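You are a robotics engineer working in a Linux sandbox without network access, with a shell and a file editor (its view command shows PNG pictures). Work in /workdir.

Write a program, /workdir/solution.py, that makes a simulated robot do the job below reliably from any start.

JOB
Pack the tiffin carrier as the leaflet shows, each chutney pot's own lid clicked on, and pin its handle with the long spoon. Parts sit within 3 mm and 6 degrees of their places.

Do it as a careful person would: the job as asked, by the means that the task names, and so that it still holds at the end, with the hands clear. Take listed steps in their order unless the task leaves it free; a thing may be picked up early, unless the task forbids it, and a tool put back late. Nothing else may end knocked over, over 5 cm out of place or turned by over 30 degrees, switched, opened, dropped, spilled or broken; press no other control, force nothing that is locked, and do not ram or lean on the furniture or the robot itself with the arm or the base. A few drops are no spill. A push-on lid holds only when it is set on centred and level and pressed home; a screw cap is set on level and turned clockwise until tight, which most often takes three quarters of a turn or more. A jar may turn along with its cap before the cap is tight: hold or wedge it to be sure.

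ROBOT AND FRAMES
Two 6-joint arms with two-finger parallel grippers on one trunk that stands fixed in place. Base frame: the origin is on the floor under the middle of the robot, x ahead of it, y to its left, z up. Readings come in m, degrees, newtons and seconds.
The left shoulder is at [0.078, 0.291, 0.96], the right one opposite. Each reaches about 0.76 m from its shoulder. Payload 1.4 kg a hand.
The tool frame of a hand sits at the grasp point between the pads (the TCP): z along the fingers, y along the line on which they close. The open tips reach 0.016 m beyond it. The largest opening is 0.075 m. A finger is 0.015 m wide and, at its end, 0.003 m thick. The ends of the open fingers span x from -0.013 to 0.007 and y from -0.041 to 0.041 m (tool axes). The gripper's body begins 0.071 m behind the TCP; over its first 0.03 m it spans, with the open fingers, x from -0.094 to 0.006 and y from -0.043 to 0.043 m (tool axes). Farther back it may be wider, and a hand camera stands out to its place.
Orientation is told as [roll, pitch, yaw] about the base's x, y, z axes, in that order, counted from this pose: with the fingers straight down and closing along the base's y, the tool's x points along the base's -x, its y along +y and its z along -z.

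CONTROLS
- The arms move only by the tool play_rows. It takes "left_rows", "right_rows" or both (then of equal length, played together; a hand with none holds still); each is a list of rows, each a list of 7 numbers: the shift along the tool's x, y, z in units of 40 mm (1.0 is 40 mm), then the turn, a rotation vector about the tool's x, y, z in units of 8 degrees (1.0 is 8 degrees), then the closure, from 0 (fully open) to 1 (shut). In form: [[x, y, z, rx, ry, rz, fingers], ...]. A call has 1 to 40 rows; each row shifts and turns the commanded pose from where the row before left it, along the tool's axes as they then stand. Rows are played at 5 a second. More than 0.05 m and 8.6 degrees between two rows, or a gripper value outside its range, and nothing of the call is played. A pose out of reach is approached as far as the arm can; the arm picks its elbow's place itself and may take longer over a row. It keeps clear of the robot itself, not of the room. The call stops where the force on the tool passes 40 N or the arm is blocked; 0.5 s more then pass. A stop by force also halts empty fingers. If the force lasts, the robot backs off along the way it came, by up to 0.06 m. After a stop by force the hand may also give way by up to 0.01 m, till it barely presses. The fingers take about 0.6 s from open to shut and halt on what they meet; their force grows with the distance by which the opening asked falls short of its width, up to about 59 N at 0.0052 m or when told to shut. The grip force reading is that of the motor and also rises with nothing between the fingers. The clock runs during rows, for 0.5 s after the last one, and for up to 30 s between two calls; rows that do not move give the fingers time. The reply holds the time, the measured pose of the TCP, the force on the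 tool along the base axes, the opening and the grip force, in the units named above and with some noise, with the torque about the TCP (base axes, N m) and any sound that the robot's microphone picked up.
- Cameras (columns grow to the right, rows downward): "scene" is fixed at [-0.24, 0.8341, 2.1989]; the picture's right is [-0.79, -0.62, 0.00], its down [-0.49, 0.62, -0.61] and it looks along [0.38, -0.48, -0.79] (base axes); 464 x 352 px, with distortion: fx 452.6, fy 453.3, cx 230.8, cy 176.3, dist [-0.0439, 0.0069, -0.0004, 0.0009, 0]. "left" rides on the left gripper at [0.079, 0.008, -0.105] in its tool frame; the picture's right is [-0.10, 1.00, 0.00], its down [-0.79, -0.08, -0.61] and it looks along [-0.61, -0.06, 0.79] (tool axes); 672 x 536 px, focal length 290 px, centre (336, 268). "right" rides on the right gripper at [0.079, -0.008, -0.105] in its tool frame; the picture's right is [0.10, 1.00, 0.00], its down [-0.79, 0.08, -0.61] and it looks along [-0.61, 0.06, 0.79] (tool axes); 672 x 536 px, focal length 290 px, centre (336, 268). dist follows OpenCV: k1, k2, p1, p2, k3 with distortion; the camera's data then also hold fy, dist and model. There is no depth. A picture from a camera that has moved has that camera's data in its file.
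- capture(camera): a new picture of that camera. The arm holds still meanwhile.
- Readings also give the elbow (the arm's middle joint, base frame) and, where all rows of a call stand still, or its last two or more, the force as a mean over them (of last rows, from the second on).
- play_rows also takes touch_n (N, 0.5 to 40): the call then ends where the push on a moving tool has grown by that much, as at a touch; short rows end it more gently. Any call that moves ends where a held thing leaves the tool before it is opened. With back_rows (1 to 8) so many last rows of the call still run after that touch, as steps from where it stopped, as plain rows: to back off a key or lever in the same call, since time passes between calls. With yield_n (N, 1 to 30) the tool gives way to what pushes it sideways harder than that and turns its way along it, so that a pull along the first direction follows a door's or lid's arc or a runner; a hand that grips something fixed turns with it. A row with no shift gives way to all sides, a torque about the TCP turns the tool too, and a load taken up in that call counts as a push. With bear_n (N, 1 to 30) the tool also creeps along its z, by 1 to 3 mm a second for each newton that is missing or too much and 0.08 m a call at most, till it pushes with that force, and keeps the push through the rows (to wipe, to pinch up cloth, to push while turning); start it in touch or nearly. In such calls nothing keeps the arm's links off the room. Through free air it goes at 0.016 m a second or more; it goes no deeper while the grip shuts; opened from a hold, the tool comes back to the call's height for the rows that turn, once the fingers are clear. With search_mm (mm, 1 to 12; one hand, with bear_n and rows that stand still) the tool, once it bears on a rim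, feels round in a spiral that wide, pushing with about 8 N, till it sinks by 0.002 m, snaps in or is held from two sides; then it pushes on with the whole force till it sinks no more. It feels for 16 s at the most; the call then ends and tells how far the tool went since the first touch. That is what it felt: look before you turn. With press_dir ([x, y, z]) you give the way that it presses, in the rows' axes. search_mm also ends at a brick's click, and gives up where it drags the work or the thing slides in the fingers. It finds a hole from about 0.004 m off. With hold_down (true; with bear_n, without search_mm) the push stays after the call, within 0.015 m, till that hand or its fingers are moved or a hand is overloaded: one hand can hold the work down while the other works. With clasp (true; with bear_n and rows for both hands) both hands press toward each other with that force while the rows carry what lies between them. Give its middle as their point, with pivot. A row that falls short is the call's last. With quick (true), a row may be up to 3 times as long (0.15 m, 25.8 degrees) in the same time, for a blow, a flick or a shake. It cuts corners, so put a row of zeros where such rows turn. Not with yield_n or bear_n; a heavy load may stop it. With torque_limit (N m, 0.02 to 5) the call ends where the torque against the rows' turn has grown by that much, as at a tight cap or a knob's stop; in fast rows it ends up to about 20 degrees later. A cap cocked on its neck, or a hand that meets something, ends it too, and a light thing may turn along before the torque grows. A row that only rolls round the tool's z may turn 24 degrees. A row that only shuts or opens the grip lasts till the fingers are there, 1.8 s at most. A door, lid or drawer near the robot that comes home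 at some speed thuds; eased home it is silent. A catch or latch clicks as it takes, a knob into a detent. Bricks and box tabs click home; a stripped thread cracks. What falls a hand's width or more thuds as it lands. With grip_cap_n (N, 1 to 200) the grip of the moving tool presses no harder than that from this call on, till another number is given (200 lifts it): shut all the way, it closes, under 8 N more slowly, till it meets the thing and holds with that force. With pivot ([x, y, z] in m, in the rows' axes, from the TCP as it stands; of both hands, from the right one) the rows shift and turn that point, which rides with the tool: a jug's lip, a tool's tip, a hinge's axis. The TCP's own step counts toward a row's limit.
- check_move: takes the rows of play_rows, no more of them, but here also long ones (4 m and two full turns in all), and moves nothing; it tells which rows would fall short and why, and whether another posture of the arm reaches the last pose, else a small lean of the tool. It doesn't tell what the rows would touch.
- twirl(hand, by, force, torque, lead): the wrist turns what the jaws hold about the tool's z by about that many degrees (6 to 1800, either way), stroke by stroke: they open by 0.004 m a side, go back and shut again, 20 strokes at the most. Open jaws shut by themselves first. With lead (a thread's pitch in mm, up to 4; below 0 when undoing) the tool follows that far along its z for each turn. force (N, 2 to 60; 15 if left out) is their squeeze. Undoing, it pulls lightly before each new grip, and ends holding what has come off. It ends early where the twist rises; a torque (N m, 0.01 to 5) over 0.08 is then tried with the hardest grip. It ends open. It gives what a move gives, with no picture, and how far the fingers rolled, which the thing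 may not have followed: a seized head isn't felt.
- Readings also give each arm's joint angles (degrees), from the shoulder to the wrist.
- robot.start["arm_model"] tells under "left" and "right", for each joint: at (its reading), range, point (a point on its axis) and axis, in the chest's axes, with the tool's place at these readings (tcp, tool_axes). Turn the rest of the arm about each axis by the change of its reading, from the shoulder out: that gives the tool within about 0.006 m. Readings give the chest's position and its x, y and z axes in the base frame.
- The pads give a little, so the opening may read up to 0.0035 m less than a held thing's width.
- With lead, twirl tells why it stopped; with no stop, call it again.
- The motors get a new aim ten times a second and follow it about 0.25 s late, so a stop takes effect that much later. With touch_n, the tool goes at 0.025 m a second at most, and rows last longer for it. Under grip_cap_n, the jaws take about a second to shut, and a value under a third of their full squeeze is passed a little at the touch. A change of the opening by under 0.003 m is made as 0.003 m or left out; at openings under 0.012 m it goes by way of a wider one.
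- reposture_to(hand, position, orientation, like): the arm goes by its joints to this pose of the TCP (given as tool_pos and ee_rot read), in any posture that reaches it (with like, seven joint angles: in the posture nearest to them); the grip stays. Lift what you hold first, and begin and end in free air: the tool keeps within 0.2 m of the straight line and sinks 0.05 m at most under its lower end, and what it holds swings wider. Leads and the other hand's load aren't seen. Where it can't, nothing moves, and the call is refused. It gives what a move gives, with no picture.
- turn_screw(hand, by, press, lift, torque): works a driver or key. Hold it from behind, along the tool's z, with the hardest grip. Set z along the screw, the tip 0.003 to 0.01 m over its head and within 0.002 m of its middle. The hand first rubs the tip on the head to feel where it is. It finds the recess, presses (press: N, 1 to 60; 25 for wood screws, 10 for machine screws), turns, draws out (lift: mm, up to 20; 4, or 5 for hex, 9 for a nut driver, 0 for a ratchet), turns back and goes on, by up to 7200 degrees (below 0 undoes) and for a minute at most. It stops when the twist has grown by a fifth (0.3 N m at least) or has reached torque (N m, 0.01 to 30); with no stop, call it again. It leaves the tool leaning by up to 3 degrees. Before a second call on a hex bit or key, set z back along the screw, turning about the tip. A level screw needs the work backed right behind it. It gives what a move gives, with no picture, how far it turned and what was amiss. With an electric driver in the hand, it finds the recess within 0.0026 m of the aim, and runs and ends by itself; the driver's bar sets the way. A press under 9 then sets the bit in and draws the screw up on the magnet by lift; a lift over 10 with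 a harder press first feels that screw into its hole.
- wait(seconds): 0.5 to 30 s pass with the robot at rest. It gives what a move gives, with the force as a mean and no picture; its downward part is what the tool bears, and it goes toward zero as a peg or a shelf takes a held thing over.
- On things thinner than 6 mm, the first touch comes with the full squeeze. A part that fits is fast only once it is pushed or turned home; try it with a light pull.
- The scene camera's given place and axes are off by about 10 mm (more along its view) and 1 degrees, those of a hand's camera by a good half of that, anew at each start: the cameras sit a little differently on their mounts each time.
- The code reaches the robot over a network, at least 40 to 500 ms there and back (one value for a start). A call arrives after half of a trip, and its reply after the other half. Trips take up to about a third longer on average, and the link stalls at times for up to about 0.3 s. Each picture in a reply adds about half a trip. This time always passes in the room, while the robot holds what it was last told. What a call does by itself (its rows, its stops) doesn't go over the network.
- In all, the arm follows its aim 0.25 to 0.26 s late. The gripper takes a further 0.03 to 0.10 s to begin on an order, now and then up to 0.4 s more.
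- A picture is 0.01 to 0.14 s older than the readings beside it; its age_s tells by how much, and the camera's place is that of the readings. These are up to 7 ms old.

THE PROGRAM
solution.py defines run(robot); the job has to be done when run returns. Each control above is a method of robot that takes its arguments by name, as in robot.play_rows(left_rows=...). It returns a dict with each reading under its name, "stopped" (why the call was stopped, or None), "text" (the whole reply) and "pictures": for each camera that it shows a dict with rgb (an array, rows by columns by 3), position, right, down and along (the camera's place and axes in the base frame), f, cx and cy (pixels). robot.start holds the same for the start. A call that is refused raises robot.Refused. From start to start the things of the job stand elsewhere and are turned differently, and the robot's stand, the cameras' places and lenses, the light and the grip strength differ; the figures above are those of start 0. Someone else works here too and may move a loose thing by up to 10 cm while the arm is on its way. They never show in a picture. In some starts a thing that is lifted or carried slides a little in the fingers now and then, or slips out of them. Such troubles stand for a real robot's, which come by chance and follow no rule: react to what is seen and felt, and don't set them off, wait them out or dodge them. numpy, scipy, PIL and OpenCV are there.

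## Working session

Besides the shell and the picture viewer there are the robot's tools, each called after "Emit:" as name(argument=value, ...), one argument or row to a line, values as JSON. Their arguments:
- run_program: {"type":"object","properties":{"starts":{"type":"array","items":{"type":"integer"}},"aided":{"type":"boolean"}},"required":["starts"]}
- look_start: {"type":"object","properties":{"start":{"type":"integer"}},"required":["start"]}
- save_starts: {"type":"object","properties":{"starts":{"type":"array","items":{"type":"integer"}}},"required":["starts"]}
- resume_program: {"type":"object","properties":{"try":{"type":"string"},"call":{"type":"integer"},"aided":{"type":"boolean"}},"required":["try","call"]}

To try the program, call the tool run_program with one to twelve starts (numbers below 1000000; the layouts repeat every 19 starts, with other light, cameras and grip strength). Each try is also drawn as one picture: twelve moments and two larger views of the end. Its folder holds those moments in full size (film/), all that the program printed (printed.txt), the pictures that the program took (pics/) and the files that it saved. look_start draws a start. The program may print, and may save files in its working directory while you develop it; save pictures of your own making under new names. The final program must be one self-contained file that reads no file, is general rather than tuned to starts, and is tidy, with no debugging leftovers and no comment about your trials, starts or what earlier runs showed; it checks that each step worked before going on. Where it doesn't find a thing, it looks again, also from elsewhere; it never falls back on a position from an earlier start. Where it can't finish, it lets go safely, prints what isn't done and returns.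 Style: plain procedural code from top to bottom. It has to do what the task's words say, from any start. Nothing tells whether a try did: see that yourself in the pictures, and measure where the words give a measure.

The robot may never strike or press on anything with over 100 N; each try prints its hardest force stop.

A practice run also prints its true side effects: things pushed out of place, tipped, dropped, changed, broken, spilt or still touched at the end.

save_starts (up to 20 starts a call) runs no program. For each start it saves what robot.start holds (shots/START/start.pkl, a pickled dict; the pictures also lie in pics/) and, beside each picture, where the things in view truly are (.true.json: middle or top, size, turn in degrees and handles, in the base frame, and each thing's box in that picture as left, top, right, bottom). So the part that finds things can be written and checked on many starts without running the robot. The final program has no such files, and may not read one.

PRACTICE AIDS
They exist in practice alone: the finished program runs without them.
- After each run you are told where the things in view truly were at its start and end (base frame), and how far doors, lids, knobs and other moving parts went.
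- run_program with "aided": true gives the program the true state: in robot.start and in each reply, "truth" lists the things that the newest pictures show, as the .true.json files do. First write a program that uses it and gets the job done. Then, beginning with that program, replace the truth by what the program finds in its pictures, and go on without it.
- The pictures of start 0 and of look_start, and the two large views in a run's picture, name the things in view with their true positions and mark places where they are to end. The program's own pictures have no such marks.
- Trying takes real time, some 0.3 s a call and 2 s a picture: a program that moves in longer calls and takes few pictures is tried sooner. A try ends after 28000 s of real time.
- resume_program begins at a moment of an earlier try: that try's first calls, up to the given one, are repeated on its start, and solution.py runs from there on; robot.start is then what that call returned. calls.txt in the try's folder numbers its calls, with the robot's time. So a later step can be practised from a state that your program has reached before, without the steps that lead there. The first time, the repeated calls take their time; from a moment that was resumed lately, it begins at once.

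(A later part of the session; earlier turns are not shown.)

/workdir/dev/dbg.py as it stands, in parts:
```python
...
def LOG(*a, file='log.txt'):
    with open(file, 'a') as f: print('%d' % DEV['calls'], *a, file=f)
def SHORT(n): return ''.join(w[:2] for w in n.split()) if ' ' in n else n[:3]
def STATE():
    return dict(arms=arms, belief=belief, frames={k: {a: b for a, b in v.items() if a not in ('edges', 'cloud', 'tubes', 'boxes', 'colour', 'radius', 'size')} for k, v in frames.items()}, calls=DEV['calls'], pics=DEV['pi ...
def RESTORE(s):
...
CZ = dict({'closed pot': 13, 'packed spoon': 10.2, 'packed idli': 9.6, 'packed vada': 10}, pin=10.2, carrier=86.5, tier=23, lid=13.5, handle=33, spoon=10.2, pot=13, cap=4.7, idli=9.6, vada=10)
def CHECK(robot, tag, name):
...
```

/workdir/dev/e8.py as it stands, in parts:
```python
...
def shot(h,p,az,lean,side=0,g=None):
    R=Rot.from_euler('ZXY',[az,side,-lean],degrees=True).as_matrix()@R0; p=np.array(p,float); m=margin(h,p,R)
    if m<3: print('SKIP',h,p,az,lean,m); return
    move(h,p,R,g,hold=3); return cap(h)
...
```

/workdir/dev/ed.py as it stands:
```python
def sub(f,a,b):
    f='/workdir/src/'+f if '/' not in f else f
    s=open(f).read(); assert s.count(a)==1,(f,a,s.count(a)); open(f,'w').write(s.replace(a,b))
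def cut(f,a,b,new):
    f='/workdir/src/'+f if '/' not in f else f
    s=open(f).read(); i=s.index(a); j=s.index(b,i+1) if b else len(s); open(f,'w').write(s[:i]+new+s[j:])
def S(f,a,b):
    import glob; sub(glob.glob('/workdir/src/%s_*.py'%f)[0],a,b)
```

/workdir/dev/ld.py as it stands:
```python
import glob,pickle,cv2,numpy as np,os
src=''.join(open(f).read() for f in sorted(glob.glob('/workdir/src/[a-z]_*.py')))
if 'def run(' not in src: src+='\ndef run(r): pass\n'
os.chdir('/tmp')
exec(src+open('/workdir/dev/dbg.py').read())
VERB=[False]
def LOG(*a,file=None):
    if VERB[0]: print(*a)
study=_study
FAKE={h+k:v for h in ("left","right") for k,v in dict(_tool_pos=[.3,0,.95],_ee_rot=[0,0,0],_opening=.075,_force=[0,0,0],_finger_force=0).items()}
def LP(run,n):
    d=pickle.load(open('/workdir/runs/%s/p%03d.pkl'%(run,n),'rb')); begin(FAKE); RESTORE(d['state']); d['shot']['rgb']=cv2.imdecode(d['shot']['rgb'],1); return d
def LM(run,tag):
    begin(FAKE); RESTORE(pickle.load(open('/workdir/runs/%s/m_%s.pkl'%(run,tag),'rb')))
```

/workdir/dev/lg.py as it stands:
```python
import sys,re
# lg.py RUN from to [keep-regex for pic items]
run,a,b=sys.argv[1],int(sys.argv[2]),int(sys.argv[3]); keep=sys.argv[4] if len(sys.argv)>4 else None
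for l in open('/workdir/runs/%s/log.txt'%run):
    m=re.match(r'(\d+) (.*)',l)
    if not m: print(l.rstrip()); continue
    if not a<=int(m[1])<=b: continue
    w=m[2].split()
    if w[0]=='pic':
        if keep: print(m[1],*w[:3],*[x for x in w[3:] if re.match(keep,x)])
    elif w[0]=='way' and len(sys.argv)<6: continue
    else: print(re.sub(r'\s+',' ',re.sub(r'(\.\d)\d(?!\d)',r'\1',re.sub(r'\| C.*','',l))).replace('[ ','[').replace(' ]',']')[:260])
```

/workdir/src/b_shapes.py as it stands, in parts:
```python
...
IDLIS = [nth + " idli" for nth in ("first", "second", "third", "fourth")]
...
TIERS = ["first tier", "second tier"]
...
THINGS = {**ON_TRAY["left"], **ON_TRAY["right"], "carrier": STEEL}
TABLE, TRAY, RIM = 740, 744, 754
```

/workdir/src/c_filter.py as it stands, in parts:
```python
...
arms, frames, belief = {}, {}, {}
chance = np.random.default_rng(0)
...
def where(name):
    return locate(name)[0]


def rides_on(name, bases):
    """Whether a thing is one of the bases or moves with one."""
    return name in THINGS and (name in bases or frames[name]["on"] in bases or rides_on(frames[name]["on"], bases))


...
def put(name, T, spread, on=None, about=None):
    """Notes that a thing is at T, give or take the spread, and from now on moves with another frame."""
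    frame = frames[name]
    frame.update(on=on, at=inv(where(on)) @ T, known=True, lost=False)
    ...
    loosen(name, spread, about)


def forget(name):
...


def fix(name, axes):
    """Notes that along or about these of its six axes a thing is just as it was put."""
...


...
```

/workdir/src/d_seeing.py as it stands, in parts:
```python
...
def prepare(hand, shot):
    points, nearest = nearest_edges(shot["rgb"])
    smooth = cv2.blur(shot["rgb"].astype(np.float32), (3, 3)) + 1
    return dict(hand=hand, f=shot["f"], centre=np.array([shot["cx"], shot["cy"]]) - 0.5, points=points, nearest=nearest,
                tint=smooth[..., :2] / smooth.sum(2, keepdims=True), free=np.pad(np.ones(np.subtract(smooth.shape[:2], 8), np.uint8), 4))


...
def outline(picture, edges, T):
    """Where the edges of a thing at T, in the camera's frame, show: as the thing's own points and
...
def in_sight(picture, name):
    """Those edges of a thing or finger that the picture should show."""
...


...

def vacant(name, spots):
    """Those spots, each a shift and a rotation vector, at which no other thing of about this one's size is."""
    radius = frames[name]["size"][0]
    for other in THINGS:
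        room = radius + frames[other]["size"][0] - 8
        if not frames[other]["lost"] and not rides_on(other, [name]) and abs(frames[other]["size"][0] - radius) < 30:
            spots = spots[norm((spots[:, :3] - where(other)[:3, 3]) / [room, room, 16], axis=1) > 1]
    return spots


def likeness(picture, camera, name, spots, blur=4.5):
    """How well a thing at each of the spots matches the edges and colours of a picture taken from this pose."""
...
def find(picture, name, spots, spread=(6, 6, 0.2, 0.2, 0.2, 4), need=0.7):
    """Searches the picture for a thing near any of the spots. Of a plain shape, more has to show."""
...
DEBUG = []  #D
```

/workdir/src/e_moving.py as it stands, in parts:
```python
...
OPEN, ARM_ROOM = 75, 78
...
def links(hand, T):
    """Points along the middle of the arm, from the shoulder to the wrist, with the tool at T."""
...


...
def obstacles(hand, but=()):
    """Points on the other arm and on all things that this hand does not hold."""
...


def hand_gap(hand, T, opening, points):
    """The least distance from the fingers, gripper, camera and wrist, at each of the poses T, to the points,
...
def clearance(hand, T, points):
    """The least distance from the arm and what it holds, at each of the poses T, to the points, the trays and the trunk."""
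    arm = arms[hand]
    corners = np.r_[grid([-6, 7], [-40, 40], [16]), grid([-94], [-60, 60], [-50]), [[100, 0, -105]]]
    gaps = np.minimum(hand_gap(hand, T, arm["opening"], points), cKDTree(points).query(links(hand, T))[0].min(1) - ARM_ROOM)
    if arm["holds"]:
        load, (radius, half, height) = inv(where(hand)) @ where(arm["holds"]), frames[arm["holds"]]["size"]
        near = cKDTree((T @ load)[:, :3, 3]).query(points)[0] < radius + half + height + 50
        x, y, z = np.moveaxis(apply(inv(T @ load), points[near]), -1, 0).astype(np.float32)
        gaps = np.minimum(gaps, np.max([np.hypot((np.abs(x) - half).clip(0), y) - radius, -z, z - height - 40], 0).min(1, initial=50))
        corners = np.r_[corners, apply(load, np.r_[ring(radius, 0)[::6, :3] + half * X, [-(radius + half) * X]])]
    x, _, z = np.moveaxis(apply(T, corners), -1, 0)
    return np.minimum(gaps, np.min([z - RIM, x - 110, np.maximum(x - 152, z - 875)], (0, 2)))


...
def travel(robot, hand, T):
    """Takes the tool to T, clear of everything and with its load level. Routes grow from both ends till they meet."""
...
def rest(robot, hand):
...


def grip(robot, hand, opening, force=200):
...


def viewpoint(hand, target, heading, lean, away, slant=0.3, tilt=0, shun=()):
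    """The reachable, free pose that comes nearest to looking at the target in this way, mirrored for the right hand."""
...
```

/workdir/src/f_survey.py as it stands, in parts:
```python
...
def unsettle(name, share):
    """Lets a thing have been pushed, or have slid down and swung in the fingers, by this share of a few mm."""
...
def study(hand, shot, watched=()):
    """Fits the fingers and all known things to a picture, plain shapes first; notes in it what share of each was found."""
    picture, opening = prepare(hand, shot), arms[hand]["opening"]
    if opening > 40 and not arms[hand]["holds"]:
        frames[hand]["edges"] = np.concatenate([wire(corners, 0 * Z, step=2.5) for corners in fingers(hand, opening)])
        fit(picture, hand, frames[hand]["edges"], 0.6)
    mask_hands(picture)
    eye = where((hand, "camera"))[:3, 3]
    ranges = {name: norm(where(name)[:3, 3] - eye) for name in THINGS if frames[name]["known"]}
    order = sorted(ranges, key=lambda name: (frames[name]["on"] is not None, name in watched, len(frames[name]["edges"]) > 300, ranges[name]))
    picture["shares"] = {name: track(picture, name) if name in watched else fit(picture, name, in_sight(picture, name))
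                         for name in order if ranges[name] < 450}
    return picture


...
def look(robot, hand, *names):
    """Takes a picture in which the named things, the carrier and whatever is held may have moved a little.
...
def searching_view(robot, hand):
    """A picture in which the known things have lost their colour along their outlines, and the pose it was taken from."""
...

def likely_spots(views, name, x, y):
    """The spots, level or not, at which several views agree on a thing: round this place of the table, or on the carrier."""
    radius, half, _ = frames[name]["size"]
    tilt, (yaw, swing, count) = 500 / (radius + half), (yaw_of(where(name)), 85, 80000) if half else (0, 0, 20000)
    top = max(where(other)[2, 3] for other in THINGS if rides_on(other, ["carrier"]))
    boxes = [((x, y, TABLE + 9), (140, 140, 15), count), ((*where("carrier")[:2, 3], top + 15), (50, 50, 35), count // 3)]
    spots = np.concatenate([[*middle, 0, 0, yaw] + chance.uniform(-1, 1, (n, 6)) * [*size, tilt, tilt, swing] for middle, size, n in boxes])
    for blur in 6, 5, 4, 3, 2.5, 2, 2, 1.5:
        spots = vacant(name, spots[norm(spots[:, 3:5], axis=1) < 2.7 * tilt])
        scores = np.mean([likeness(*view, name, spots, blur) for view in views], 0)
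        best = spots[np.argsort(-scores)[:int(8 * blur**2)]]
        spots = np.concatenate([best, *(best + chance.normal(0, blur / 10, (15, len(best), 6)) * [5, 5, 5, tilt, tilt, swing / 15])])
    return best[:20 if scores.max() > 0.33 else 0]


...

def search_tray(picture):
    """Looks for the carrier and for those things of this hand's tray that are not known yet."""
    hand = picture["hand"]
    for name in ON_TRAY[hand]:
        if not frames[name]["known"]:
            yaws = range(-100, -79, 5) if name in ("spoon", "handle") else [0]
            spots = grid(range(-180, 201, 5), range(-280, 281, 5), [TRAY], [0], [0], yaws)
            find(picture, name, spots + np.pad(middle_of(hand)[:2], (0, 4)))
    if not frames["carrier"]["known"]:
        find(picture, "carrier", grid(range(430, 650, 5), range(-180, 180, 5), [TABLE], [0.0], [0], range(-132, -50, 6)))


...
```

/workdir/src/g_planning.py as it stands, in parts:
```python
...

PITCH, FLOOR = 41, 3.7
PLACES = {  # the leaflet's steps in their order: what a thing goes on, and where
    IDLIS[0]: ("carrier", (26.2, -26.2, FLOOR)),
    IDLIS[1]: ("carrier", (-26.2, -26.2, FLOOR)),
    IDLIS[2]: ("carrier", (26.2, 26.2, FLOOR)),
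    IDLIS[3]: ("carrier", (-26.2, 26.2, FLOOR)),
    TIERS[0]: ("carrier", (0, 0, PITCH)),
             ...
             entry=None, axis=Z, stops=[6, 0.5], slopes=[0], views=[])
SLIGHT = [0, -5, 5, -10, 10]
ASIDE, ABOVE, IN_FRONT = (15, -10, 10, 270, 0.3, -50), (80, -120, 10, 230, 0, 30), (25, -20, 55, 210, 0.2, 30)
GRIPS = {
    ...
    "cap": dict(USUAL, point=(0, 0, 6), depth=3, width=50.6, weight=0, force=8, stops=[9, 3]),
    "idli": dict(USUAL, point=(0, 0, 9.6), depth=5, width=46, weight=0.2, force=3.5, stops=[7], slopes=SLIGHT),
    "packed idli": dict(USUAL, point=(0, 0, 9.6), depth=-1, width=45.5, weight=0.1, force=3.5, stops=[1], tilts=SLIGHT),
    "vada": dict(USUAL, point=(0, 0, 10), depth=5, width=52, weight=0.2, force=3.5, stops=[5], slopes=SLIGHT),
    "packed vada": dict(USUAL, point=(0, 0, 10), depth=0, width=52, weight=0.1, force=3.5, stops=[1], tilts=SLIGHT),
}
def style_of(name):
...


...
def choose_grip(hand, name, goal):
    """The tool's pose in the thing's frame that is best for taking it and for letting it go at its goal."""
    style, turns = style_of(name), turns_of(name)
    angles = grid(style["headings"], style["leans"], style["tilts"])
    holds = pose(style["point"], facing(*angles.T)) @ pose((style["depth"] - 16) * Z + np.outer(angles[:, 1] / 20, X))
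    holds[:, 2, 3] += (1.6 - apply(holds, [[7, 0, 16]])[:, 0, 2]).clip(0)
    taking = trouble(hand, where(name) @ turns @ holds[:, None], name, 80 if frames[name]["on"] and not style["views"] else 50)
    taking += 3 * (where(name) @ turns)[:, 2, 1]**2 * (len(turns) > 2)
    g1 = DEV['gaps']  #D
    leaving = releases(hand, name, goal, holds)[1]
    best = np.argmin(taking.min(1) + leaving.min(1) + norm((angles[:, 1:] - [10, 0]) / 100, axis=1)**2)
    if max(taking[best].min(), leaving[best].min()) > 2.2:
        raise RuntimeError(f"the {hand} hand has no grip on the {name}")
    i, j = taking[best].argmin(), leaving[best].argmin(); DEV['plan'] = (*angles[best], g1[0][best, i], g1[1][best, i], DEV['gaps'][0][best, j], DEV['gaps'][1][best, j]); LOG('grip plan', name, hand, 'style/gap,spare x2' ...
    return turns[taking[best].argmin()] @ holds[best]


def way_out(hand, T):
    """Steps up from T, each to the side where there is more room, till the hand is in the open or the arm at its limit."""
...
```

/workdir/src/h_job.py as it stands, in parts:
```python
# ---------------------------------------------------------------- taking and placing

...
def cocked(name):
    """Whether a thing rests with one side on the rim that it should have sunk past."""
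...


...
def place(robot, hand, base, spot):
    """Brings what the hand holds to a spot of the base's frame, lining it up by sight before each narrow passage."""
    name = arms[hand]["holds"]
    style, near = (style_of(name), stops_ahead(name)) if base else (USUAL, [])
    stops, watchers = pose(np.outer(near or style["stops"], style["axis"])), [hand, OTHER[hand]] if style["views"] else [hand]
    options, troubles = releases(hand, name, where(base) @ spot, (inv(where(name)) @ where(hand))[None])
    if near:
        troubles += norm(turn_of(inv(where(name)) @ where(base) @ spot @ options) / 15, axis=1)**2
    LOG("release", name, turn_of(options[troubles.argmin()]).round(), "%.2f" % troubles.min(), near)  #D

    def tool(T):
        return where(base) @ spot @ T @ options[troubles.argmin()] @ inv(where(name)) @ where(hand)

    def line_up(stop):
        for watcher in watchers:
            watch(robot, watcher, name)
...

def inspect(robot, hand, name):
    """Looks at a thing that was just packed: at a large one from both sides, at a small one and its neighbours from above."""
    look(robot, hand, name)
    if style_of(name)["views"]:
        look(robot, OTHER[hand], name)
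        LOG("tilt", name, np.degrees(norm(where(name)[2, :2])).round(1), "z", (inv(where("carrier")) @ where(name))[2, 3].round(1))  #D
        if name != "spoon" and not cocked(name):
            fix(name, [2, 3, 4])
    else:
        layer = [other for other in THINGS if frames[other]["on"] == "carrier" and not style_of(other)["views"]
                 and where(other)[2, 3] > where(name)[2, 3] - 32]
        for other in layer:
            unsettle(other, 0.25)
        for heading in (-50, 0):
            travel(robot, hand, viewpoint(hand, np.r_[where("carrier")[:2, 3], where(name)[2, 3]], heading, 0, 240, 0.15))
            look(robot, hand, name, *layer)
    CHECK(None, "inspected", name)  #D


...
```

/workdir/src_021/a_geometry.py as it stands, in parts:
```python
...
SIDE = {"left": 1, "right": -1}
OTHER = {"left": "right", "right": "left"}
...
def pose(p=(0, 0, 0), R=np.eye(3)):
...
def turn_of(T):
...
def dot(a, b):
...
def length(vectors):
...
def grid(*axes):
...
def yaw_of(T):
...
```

View /workdir/v/a.png

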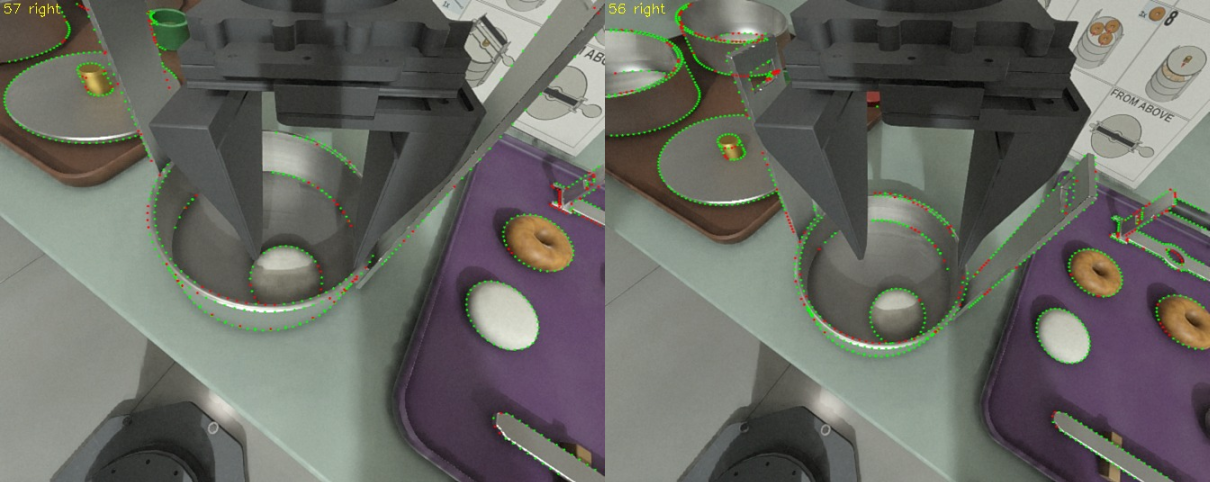

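```bash
cd /workdir/dev; cat > /tmp/t.py <<'EOF'
import re,glob,collections,numpy as np
R=collections.defaultdict(list)
for d in sorted(glob.glob('/workdir/runs/02[013]_*')):
    L=open(d+'/log.txt').read()
    for m in re.finditer(r'release (.*?) \[.*?\] (\S+) (\[.*\])',L): R[m[1].split()[-1]+('' if m[3]=='[]' else ' near')].append(float(m[2]))
    if '023' in d:
      for b in re.split(r'\n(?=\d+ STEP )',L)[1:]:
        m=re.match(r'(\d+) STEP (\w+) (idli|vada) (\d+)',b); p=re.search(r'grip plan .*\[(.*)\]',b)
        if not m or not p or m[4]=='1' or float(p[1].split()[3])>12 or m[2]=='second' and m[4]>'2': continue
        w=re.search(r'way \d+ .*?\] \S+ \[(.*)\]',b); print(d[-2:],m[2][:2]+m[3][:2],p[1].split()[1:3],' '.join(w[1].split()[:14]),'BLOCK' if "hand's way" in b and 'in hand' not in b else '')
for k,v in R.items(): print(k,len(v),np.sort(v)[-6:])
EOF
python3 /tmp/t.py
```

```text
57 fiid ['0.', '-10.'] -22 -18 -13 -9 -4 -1 1 3 5 7 9 11 11 12 
57 fiid ['35.', '10.'] -5 -1 2 4 4 5 6 7 8 8 9 11 11 12 
58 seid ['5.', '-5.'] -10 -6 -2 2 3 4 4 6 7 8 9 10 12 12 
58 foid ['35.', '5.'] -8 -3 1 3 4 4 5 7 8 9 9 10 12 12 
58 fiva ['5.', '0.'] 3 3 3 7 8 8 9 10 10 12 16 
58 thva ['30.', '0.'] 5 5 5 5 7 11 12 13 15 
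59 foid ['25.', '10.'] -24 -20 -16 -12 -8 -3 1 3 5 6 7 9 11 12 
59 foid ['40.', '10.'] -24 -21 -17 -13 -8 -6 -4 -1 0 3 5 8 10 12 
60 foid ['35.', '10.'] -12 -7 -2 2 3 4 6 6 7 9 9 10 11 12 
60 fiid ['5.', '5.'] -10 -6 -2 2 3 4 5 6 7 8 9 9 10 11 
60 fiid ['5.', '5.'] -11 -7 -3 2 3 4 4 6 7 8 9 10 11 12 
60 thva ['30.', '0.'] 5 5 5 5 7 11 12 13 14 17 
61 fiid ['40.', '0.'] -4 -1 0 1 1 1 1 1 1 1 1 1 1 1 
61 seid ['5.', '-5.'] -10 -5 -1 1 3 5 5 6 7 8 9 10 11 12 
62 fiid ['40.', '0.'] 2 4 4 5 6 9 12 15 
62 seid ['5.', '-5.'] -10 -6 -1 1 3 4 5 6 7 8 9 10 11 12 
62 foid ['20.', '5.'] -6 -1 1 2 3 4 5 6 7 8 10 10 11 12 
63 fiid ['-5.', '-10.'] -28 -24 -19 -14 -9 -3 0 1 3 4 5 7 8 9 BLOCK
63 fiid ['-5.', '-10.'] -9 -4 0 2 4 4 5 6 7 8 10 10 11 12 BLOCK
63 fiid ['-5.', '-10.'] -8 -2 1 2 3 5 5 6 7 8 9 10 11 12 BLOCK
63 seid ['5.', '-5.'] -10 -6 -1 2 3 4 5 6 8 8 9 10 11 12 
63 foid ['25.', '10.'] -24 -20 -16 -12 -8 -4 1 3 4 6 7 8 10 12 
63 foid ['25.', '10.'] -23 -19 -15 -10 -6 -1 2 3 4 6 7 10 11 12 
64 fiid ['5.', '0.'] -8 -3 2 6 9 10 11 11 10 11 11 10 11 13 
64 foid ['30.', '-10.'] -36 -32 -27 -22 -18 -13 -8 -4 -4 -3 0 4 8 10 BLOCK
65 fiid ['40.', '10.'] -10 -6 -2 2 4 4 5 6 7 9 9 10 12 12 BLOCK
65 fiid ['40.', '0.'] -10 -5 -1 1 4 6 9 12 15 BLOCK
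65 fiid ['40.', '0.'] -11 -6 -1 2 4 7 8 8 8 8 9 10 11 12 BLOCK
65 fiid ['40.', '0.'] -10 -5 0 2 5 7 8 8 8 8 9 11 11 12 BLOCK
66 fiid ['0.', '0.'] -14 -11 -7 -4 0 1 2 4 5 7 9 10 11 12 
66 fiid ['0.', '-10.'] -20 -16 -12 -7 -2 0 1 3 5 7 9 11 11 12 
66 foid ['30.', '-10.'] -38 -33 -29 -24 -19 -14 -9 -5 -3 -2 1 6 10 12 
carrier 31 [0. 0. 0. 0. 0. 0.]
idli 126 [0.76 0.78 0.79 0.81 0.82 1.71]
tier 54 [0.02 0.02 0.02 0.02 0.02 0.02]
pot 52 [0.05 0.07 0.08 0.08 0.09 0.1 ]
cap 51 [0.19 0.19 0.19 0.19 0.2  0.21]
vada 72 [0.51 0.51 0.51 0.58 0.59 4.36]
lid 22 [0.01 0.01 0.01 0.01 0.02 0.02]
handle 21 [0. 0. 0. 0. 0. 0.]
spoon 28 [0.25 0.29 0.31 0.36 0.37 0.49]
spoon near 22 [0.02 0.02 0.02 0.02 0.02 0.03]
idli near 40 [ 1.13  1.19  1.23  1.29  2.17 13.66]
vada near 14 [0.29 0.29 0.33 0.38 0.42 0.57]
pot near 8 [0.04 0.04 0.04 0.05 0.06 0.11]
cap near 1 [0.75]
```

```bash
cd /workdir/dev; python3 lg.py 023_start66 222 240 'foid' | cut -c1-190 | head; cat > /tmp/t.py <<'EOF'
import sys; sys.path.insert(0,'/workdir/dev')
from ld import *
LM('023_start66','fourth_idli'); n='fourth idli'; print(frames[n]['kind']); VERB[0]=True
h=choose_grip('right',n,where('carrier')@pose(PLACES[n][1])); T=(where(n)@h)[None]; arms['right']['opening']=49.5
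print(T[0],hand_gap('right',T,49.5,obstacles('right')),clearance('right',T,obstacles('right'))); way_out('right',T[0])
EOF
python3 /tmp/t.py
```

```text
222 pic 87 right foid:0.63:0.5:1
222 CHECK inspected fiid true(25.9 -25.5 3.4 t180) mine(26.2 -25.3 3.7 t0.3) seid true(-26.5 -25.7 3.4 t0) mine(-26.7 -26.4 3.4 t0.1) thid true(26.9 27.6 3.4 t0) mine(26.7 27.4 3.6 t0.2) foi
222 ===== fourth idli clock 539.6 cpu 62 
222 STEP fourth idli 2 
222 grip plan fourth idli right style/gap,spare x2 [0. 30. -10. 1.3 38.6 1.7 38.7] 
223 grip right 49.5 200 -> 49.4 0.1 
223 travel right [372.3 92.6 842.3] legs 2 tried 5 ends [29.8 14.1] 
225 pic 88 right foid:0.81:0.9:1
227 MOVED carrier 0.4 1 
227 pic 89 right foid:0.75:0.5:2
packed idli
grip plan fourth idli right style/gap,spare x2 [  0.   30.  -10.    1.8  38.    1.6  38.1]
[[  0.41  -0.91  -0.06 370.12]
 [ -0.77  -0.38   0.52  94.68]
 [ -0.49  -0.17  -0.85 767.46]
 [  0.     0.     0.     1.  ]] [1.8] [-36.88]
way 16 [ 0.  3. 75.] 1.0 [-37 -33 -28 -24 -19 -14  -9  -5  -3  -2   1   6  10  12  13  15]
```

```bash
cd /workdir/dev; cat > /tmp/e10.py <<'EOF'
import sys; sys.path.insert(0,'/workdir/dev')
from ed import *
S('e','''    gaps = np.minimum(hand_gap(hand, T, arm["opening"], points), cKDTree(points).query(links(hand, T))[0].min(1) - ARM_ROOM)
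''','''    overhead = cKDTree(points[points[:, 2] > TABLE + 180])
    gaps = np.minimum(hand_gap(hand, T, arm["opening"], points), overhead.query(links(hand, T))[0].min(1) - ARM_ROOM)
''')
# shallow grips
S('g','SLIGHT = [0, -5, 5, -10, 10]\n','')
S('g','stops=[7], slopes=SLIGHT','stops=[7], slopes=[0, -5, 5, -10, 10]')
S('g','stops=[5], slopes=SLIGHT','stops=[5], slopes=[0, -5, 5]')
S('g','depth=-1, width=45.5, weight=0.1, force=3.5, stops=[1], tilts=SLIGHT','depth=0, width=45.5, weight=0.1, force=3.5, stops=[1], tilts=[0, -5, 5]')
S('g','depth=0, width=52, weight=0.1, force=3.5, stops=[1], tilts=SLIGHT','depth=2, width=52, weight=0.1, force=3.5, stops=[1], tilts=[0, -5, 5]')
S('g','''    best = np.argmin(taking.min(1) + leaving.min(1) + norm((angles[:, 1:] - [10, 0]) / 100, axis=1)**2)
    if max(taking[best].min(), leaving[best].min()) > 2.2:
''','''    best = np.argmin(taking.min(1) + leaving.min(1).clip(0, 2) + norm((angles[:, 1:] - [10, 0]) / 100, axis=1)**2)
    if taking[best].min() > 2.2:
''')
S('h','''    if near:
        troubles +=''','''    if base and not near and troubles.min() > 1.4:
        raise RuntimeError(f"the {name} has to be gripped in another way")
    if near:
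        troubles +=''')
# sharp outline of idlis
S('d','''    return dict(hand=hand, f=shot["f"], centre=np.array([shot["cx"], shot["cy"]]) - 0.5, points=points, nearest=nearest,
''','''    light = np.log(cv2.GaussianBlur(shot["rgb"].astype(np.float32), (0, 0), 0.7) + 5).mean(2)
    return dict(hand=hand, f=shot["f"], centre=np.array([shot["cx"], shot["cy"]]) - 0.5, points=points, nearest=nearest, light=light,
''')
S('d','''def vacant(name, spots):''','''def sharpness(picture, name, poses):
    """How much of a sharp step in brightness lies along a thing's outline at each of the poses; smooth shading counts for nothing."""
    edges = in_sight(picture, name)
    if not len(edges):
        return np.zeros(len(poses))
    _, _, places, across = outline(picture, edges, inv(where((picture["hand"], "camera"))) @ poses)
    a, b, c, d = (cv2.remap(picture["light"], np.float32(places + k * across / length(across)), None, cv2.INTER_LINEAR) for k in (-3, -1, 1, 3))
    return np.tanh(5 * np.abs(c - b - (d - a) / 3)).sum(1)


def vacant(name, spots):''')
S('f','''    picture, opening = prepare(hand, shot), arms[hand]["opening"]
''','''    picture = arms[hand]["picture"] = prepare(hand, shot)
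    opening = arms[hand]["opening"]
''')
sub('/workdir/dev/dbg.py',"return dict(arms=arms, belief","return dict(arms={h: {a: b for a, b in v.items() if a != 'picture'} for h, v in arms.items()}, belief")
cut('h_job.py','def inspect(','# -------','''def inspect_layer(robot, hand, name):
    """Looks at a small thing and its neighbours from above. The shading of an idli draws the fit of its edges
    aside in the steel pan, so those near their places are measured by the sharpness of their outline."""
    layer = [other for other in THINGS if frames[other]["on"] == "carrier" and not style_of(other)["views"]
             and where(other)[2, 3] > where(name)[2, 3] - 32]
    shifts = grid(*[np.arange(-6, 6.1, 0.5)] * 2, [0])
    scores = {other: np.zeros(len(shifts)) for other in layer if other in IDLIS}
    for other in layer:
        unsettle(other, 0.25)
    for heading in (-50, 0):
        travel(robot, hand, viewpoint(hand, np.r_[where("carrier")[:2, 3], where(name)[2, 3]], heading, 0, 240, 0.15))
        look(robot, hand, name, *layer)
        for idli in scores:
            scores[idli] += sharpness(arms[hand]["picture"], idli, where("carrier") @ pose(PLACES[idli][1] + shifts))
    for idli, score in scores.items():
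        fitted = (inv(where("carrier")) @ where(idli))[:3, 3] - PLACES[idli][1]
        if norm(fitted) < 5 and not frames[idli]["lost"] and not frames["carrier"]["lost"]:
            weights = np.exp(score - dot(shifts - fitted, shifts - fitted) / 25)
            put(idli, where("carrier") @ pose(PLACES[idli][1] + weights @ shifts / weights.sum()), [0.2] * 6, "carrier")


def inspect(robot, hand, name):
    """Looks at a thing that was just packed, at a large one from both sides."""
    look(robot, hand, name)
    if style_of(name)["views"]:
        look(robot, OTHER[hand], name)
        LOG("tilt", name, np.degrees(norm(where(name)[2, :2])).round(1), "z", (inv(where("carrier")) @ where(name))[2, 3].round(1))  #D
        if name != "spoon" and not cocked(name):
            fix(name, [2, 3, 4])
    else:
        inspect_layer(robot, hand, name)
    CHECK(None, "inspected", name)  #D


''')
cut('f_survey.py','def likely_spots(','def search_tray(','''def likely_spots(views, name, middle, sizes):
    """The spots within these sizes of the middle one at which several views agree best on a thing, and how well."""
    spots = middle + chance.uniform(-1, 1, (80000 if sizes[5] else 20000, 6)) * sizes
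    for blur in 6, 5, 4, 3, 2.5, 2, 2, 1.5:
        spots = vacant(name, spots[norm(spots[:, 3:5] - middle[3:5], axis=1) <= 2.7 * sizes[3]])
        scores = np.mean([likeness(*view, name, spots, blur) for view in views], 0)
        best = spots[np.argsort(-scores)[:int(8 * blur**2)]]
        spots = np.concatenate([best, *(best + chance.normal(0, blur / 10, (15, len(best), 6)) * np.minimum(sizes, [5, 5, 5, 30, 30, 6]))])
    return best, scores.max(initial=0)


def find_fallen(views, name, middle, size, floors):
    """Searches several views for a thing round the middle: level on a floor within so many mm of its height,
    unless it fits clearly better askew or on top of something."""
    radius, half, _ = frames[name]["size"]
    tilt, (yaw, swing) = 500 / (radius + half), (yaw_of(where(name)), 85) if half else (0, 0)
    level, level_score = likely_spots(views, name, np.r_[middle, 0, 0, yaw], [size, size, floors, 0, 0, swing])
    askew, askew_score = likely_spots(views, name, np.r_[middle + 15 * Z, 0, 0, yaw], [size, size, 25, tilt, tilt, swing])
    LOG("  scores %.2f %.2f" % (level_score, askew_score), level[:1], askew[:1])  #D
    if level_score > max(0.3, 0.78 * askew_score):
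        return find(views[-1][0], name, level, (1, 1, 0.3 + floors, 0.5, 0.5, 2), 0.5)
    return askew_score > 0.33 and find(views[-1][0], name, askew, (2, 2, 2, tilt / 4, tilt / 4, 2), 0.6)


def seek(robot, hand, name):
    """Looks for a lost thing from several sides: round its last place, in the carrier's top pan and all over the table."""
    last = np.r_[where(name)[:2, 3], TABLE + 2]
    floor = max((where(pan)[:3, 3] for pan in ["carrier", *TIERS, "lid"] if rides_on(pan, ["carrier"])), key=lambda p: p[2]) + FLOOR * Z
    regions = [(hand, last, 140, 2)]
    if name != "carrier":
        regions.insert(int(norm((last - floor)[:2]) > 65), (hand, floor, 65, 0))
    regions += [(side, np.array([x, y * SIDE[side], TABLE + 2]), 140, 2) for side in (hand, OTHER[hand]) for y in (100, 370) for x in (400, 600)]
    for side, middle, size, floors in regions:
        rest(robot, OTHER[side])
        grip(robot, side, OPEN)
        views = []
        for heading in chance.normal([35, -70, 0, -35], 8):
            travel(robot, side, viewpoint(side, middle, heading, 5 * floors, 200 + size, 0.25))
            views.append(searching_view(robot, side))
            if len(views) > 2 and find_fallen(views, name, middle, size, floors):
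                LOG("  SOUGHT", name, where(name)[:3, 3], turn_of(where(name)), frames[name]["on"], DEBUG[-1]); DEBUG.clear()  #D
                CHECK(None, "found", name)  #D
                return
    raise RuntimeError(f"the {name} cannot be found")


''')
S('g','PITCH, FLOOR = 41, 3.7\n','')
S('b','TABLE, TRAY, RIM = 740, 744, 754','TABLE, TRAY, RIM = 740, 744, 754\nPITCH, FLOOR = 41, 3.7  # of the stacked pans')
EOF
python3 /tmp/e10.py; cat > t29.py <<'EOF'
from ld import *
import sys,ld,time,re
# t29.py : replays the searches of a run
def JS(run,name,ns,pan):
    views=[]
    for n in ns:
        d=LP(run,n); T0=where(name); forget(name)
        Rb=type('R',(),dict(capture=lambda camera: dict(pictures={camera:d['shot']}))); views.append(searching_view(Rb,d['hand']))
    floor=max((where(p)[:3,3] for p in ["carrier",*TIERS,"lid"] if rides_on(p,["carrier"])),key=lambda p:p[2])+FLOOR*Z; S=[]; ld.LOG=lambda *a,**k: S.append(a[0]); DEBUG.clear(); t=time.time()
    ok=find_fallen(views,name,*((floor,65,0) if pan else (np.r_[T0[:2,3],742],140,2))); T=where(name); c=(inv(where('carrier'))@T@pose(CZ[frames[name]['kind']]*Z))[:3,3]-CZ[frames[name]['kind']]*Z
    return '%s %s %s %s t%.0f %.0fs'%(ok,S[-1],DEBUG[-1][1] if DEBUG else '',c.round(1),np.degrees(np.arccos(T[2,2])),time.time()-t)
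if __name__=='__main__':
  for run in sorted(glob.glob('/workdir/runs/%s*'%sys.argv[1])):
    pics=[]
    for l in open(run+'/log.txt'):
        if m:=re.match(r'\d+ pic (\d+)',l): pics.append(int(m[1]))
        if m:=re.match(r'\d+ STEP (.*) \d+',l): name=m[1]; pics=[]
        if m:=re.match(r'\d+ CHECK found \w+ true\((\S+) (\S+) (\S+) (\S+)\)',l): print(run[-2:],SHORT(name),m.groups(),JS(run.split('/')[-1],name,pics[-3:],np.hypot(float(m[1]),float(m[2]))<65),flush=True)
  if len(sys.argv)>2:
    for ns in (146,147,148),(155,156,157): print(JS('021_start39','second vada',ns,False))
EOF
(python3 t29.py 023_start5 x > /tmp/d1.txt 2>&1 & python3 t29.py 023_start6 > /tmp/d2.txt 2>&1; wait); cat /tmp/d1.txt /tmp/d2.txt | tr -d "',"
```

```text
57 fiid (29.0 -19.8 3.4 t0) True   scores 0.49 0.61 0.47 [ 25.1 -12.7   3.7] t0 3s
57 fiid (30.0 -17.0 4.4 t0) True   scores 0.40 0.68 0.73 [ 28.3 -10.1  11.1] t53 2s
58 fiid (186.8 13.4 3.4 t0) True   scores 0.92 0.91 0.88 [186.9  13.    3.5] t0 2s
58 thid (90.2 127.4 -0.6 t180) True   scores 0.67 0.69 0.65 [ 90.4 127.9  -1.3] t0 2s
58 grca (-87.6 209.2 4.3 t0) True   scores 0.88 0.86 0.84 [-88.8 210.1   3.5] t0 3s
58 seva (202.5 85.1 4.0 t0) True   scores 0.87 0.85 0.8 [202.3  86.6   3.6] t0 3s
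59 thid (286.6 3.0 3.4 t0) True   scores 0.92 0.92 0.87 [286.5   1.5   4.9] t0 2s
59 foid (-34.8 23.8 3.4 t0) True   scores 0.56 0.62 0.59 [-35.1  24.7   3.9] t0 2s
59 foid (-27.3 31.4 3.4 t0) True   scores 0.55 0.60 0.64 [-27.5  32.9   4. ] t0 2s
True   scores 0.55 0.82 0.79 [141.3  40.1  11.3] t30 3s
True   scores 0.36 0.76 0.65 [125.5  47.7   8. ] t45 2s
60 thid (137.6 78.2 8.4 t23) True   scores 0.50 0.69 0.88 [137.3  77.8   9. ] t23 2s
60 foid (-25.3 27.0 3.4 t0) True   scores 0.58 0.67 0.65 [-24.9  26.7   3.9] t0 2s
60 seva (-25.3 -13.4 86.0 t0) True   scores 0.60 0.68 0.64 [-25.3 -13.1  85.8] t0 2s
60 seva (-32.8 -23.4 86.0 t0) True   scores 0.56 0.59 0.63 [-32.9 -22.3  85.6] t0 2s
60 lid (7.0 -61.7 127.5 t0) True   scores 0.00 0.50 0.8 [  7.1 -60.2 128.7] t1 1s
60 spo (239.8 -25.7 -4.2 t1) True   scores 0.85 0.83 0.92 [240.2 -24.5  -5.9] t0 8s
61 fiid (30.6 -29.4 4.4 t0) False   scores 0.43 0.61 0.59 [ 27.6 -27.8   3.9] t0 3s
62 fiid (265.4 93.2 10.4 t147) True   scores 0.41 0.70 0.87 [264.4  91.6  12.6] t32 2s
63 fiid (240.1 1.8 3.4 t0) True   scores 0.94 0.92 0.87 [239.5   2.3   4.7] t0 2s
63 foid (-36.5 22.2 3.4 t0) True   scores 0.60 0.64 0.61 [-37.1  23.    4.7] t0 2s
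64 fiid (123.7 -18.5 3.4 t0) True   scores 0.92 0.91 0.88 [123.7 -17.5   4.8] t0 2s
65 fiid (19.7 -19.9 3.4 t0) True   scores 0.62 0.66 0.61 [ 19.6 -20.4   3.7] t0 2s
66 fiid (39.7 6.2 3.4 t180) True   scores 0.52 0.52 0.71 [40.9  5.7  3.7] t0 2s
```

```bash
cd /workdir; wc -l src/*.py; ls dev
```

```text
  116 src/a_geometry.py
  109 src/b_shapes.py
  126 src/c_filter.py
  222 src/d_seeing.py
  272 src/e_moving.py
  194 src/f_survey.py
  109 src/g_planning.py
  319 src/h_job.py
 1467 total
an5.py
an7.py
an8.py
b_shapes_param.py
base0.py
build.py
cam.py
cams.pkl
cams1.pkl
dbg.py
dry.py
e1.py
e2.py
e3.py
e4.py
e5.py
e6.py
e7.py
e8.py
ed.py
ev.py
feas.py
fing.py
fing2.py
fit1.py
fit2.py
idl1.pkl
idl2.pkl
kin.py
kin2.py
lay.py
ld.py
leaf.py
lg.py
ly.py
mont.py
mp.py
off.py
oj.py
ov.py
par.json
r1.py
shapefit.py
sm.py
t1.py
t10.py
t11.py
t12.py
t13.py
t14.py
t15.py
t16.py
t17.py
t18.py
t19.py
t2.py
t20.py
t21.py
t22.py
t23.py
t24.py
t25.py
t26.py
t27.py
t28.py
t29.py
t3.py
t30.py
t31.py
t32.py
t33.py
t34.py
t35.py
t36.py
t37.py
t4.py
t5.py
t6.py
t7.py
t8.py
t9.py
vis0.py
x1.py
x2.py
x3.py
x4.py
z.py
```

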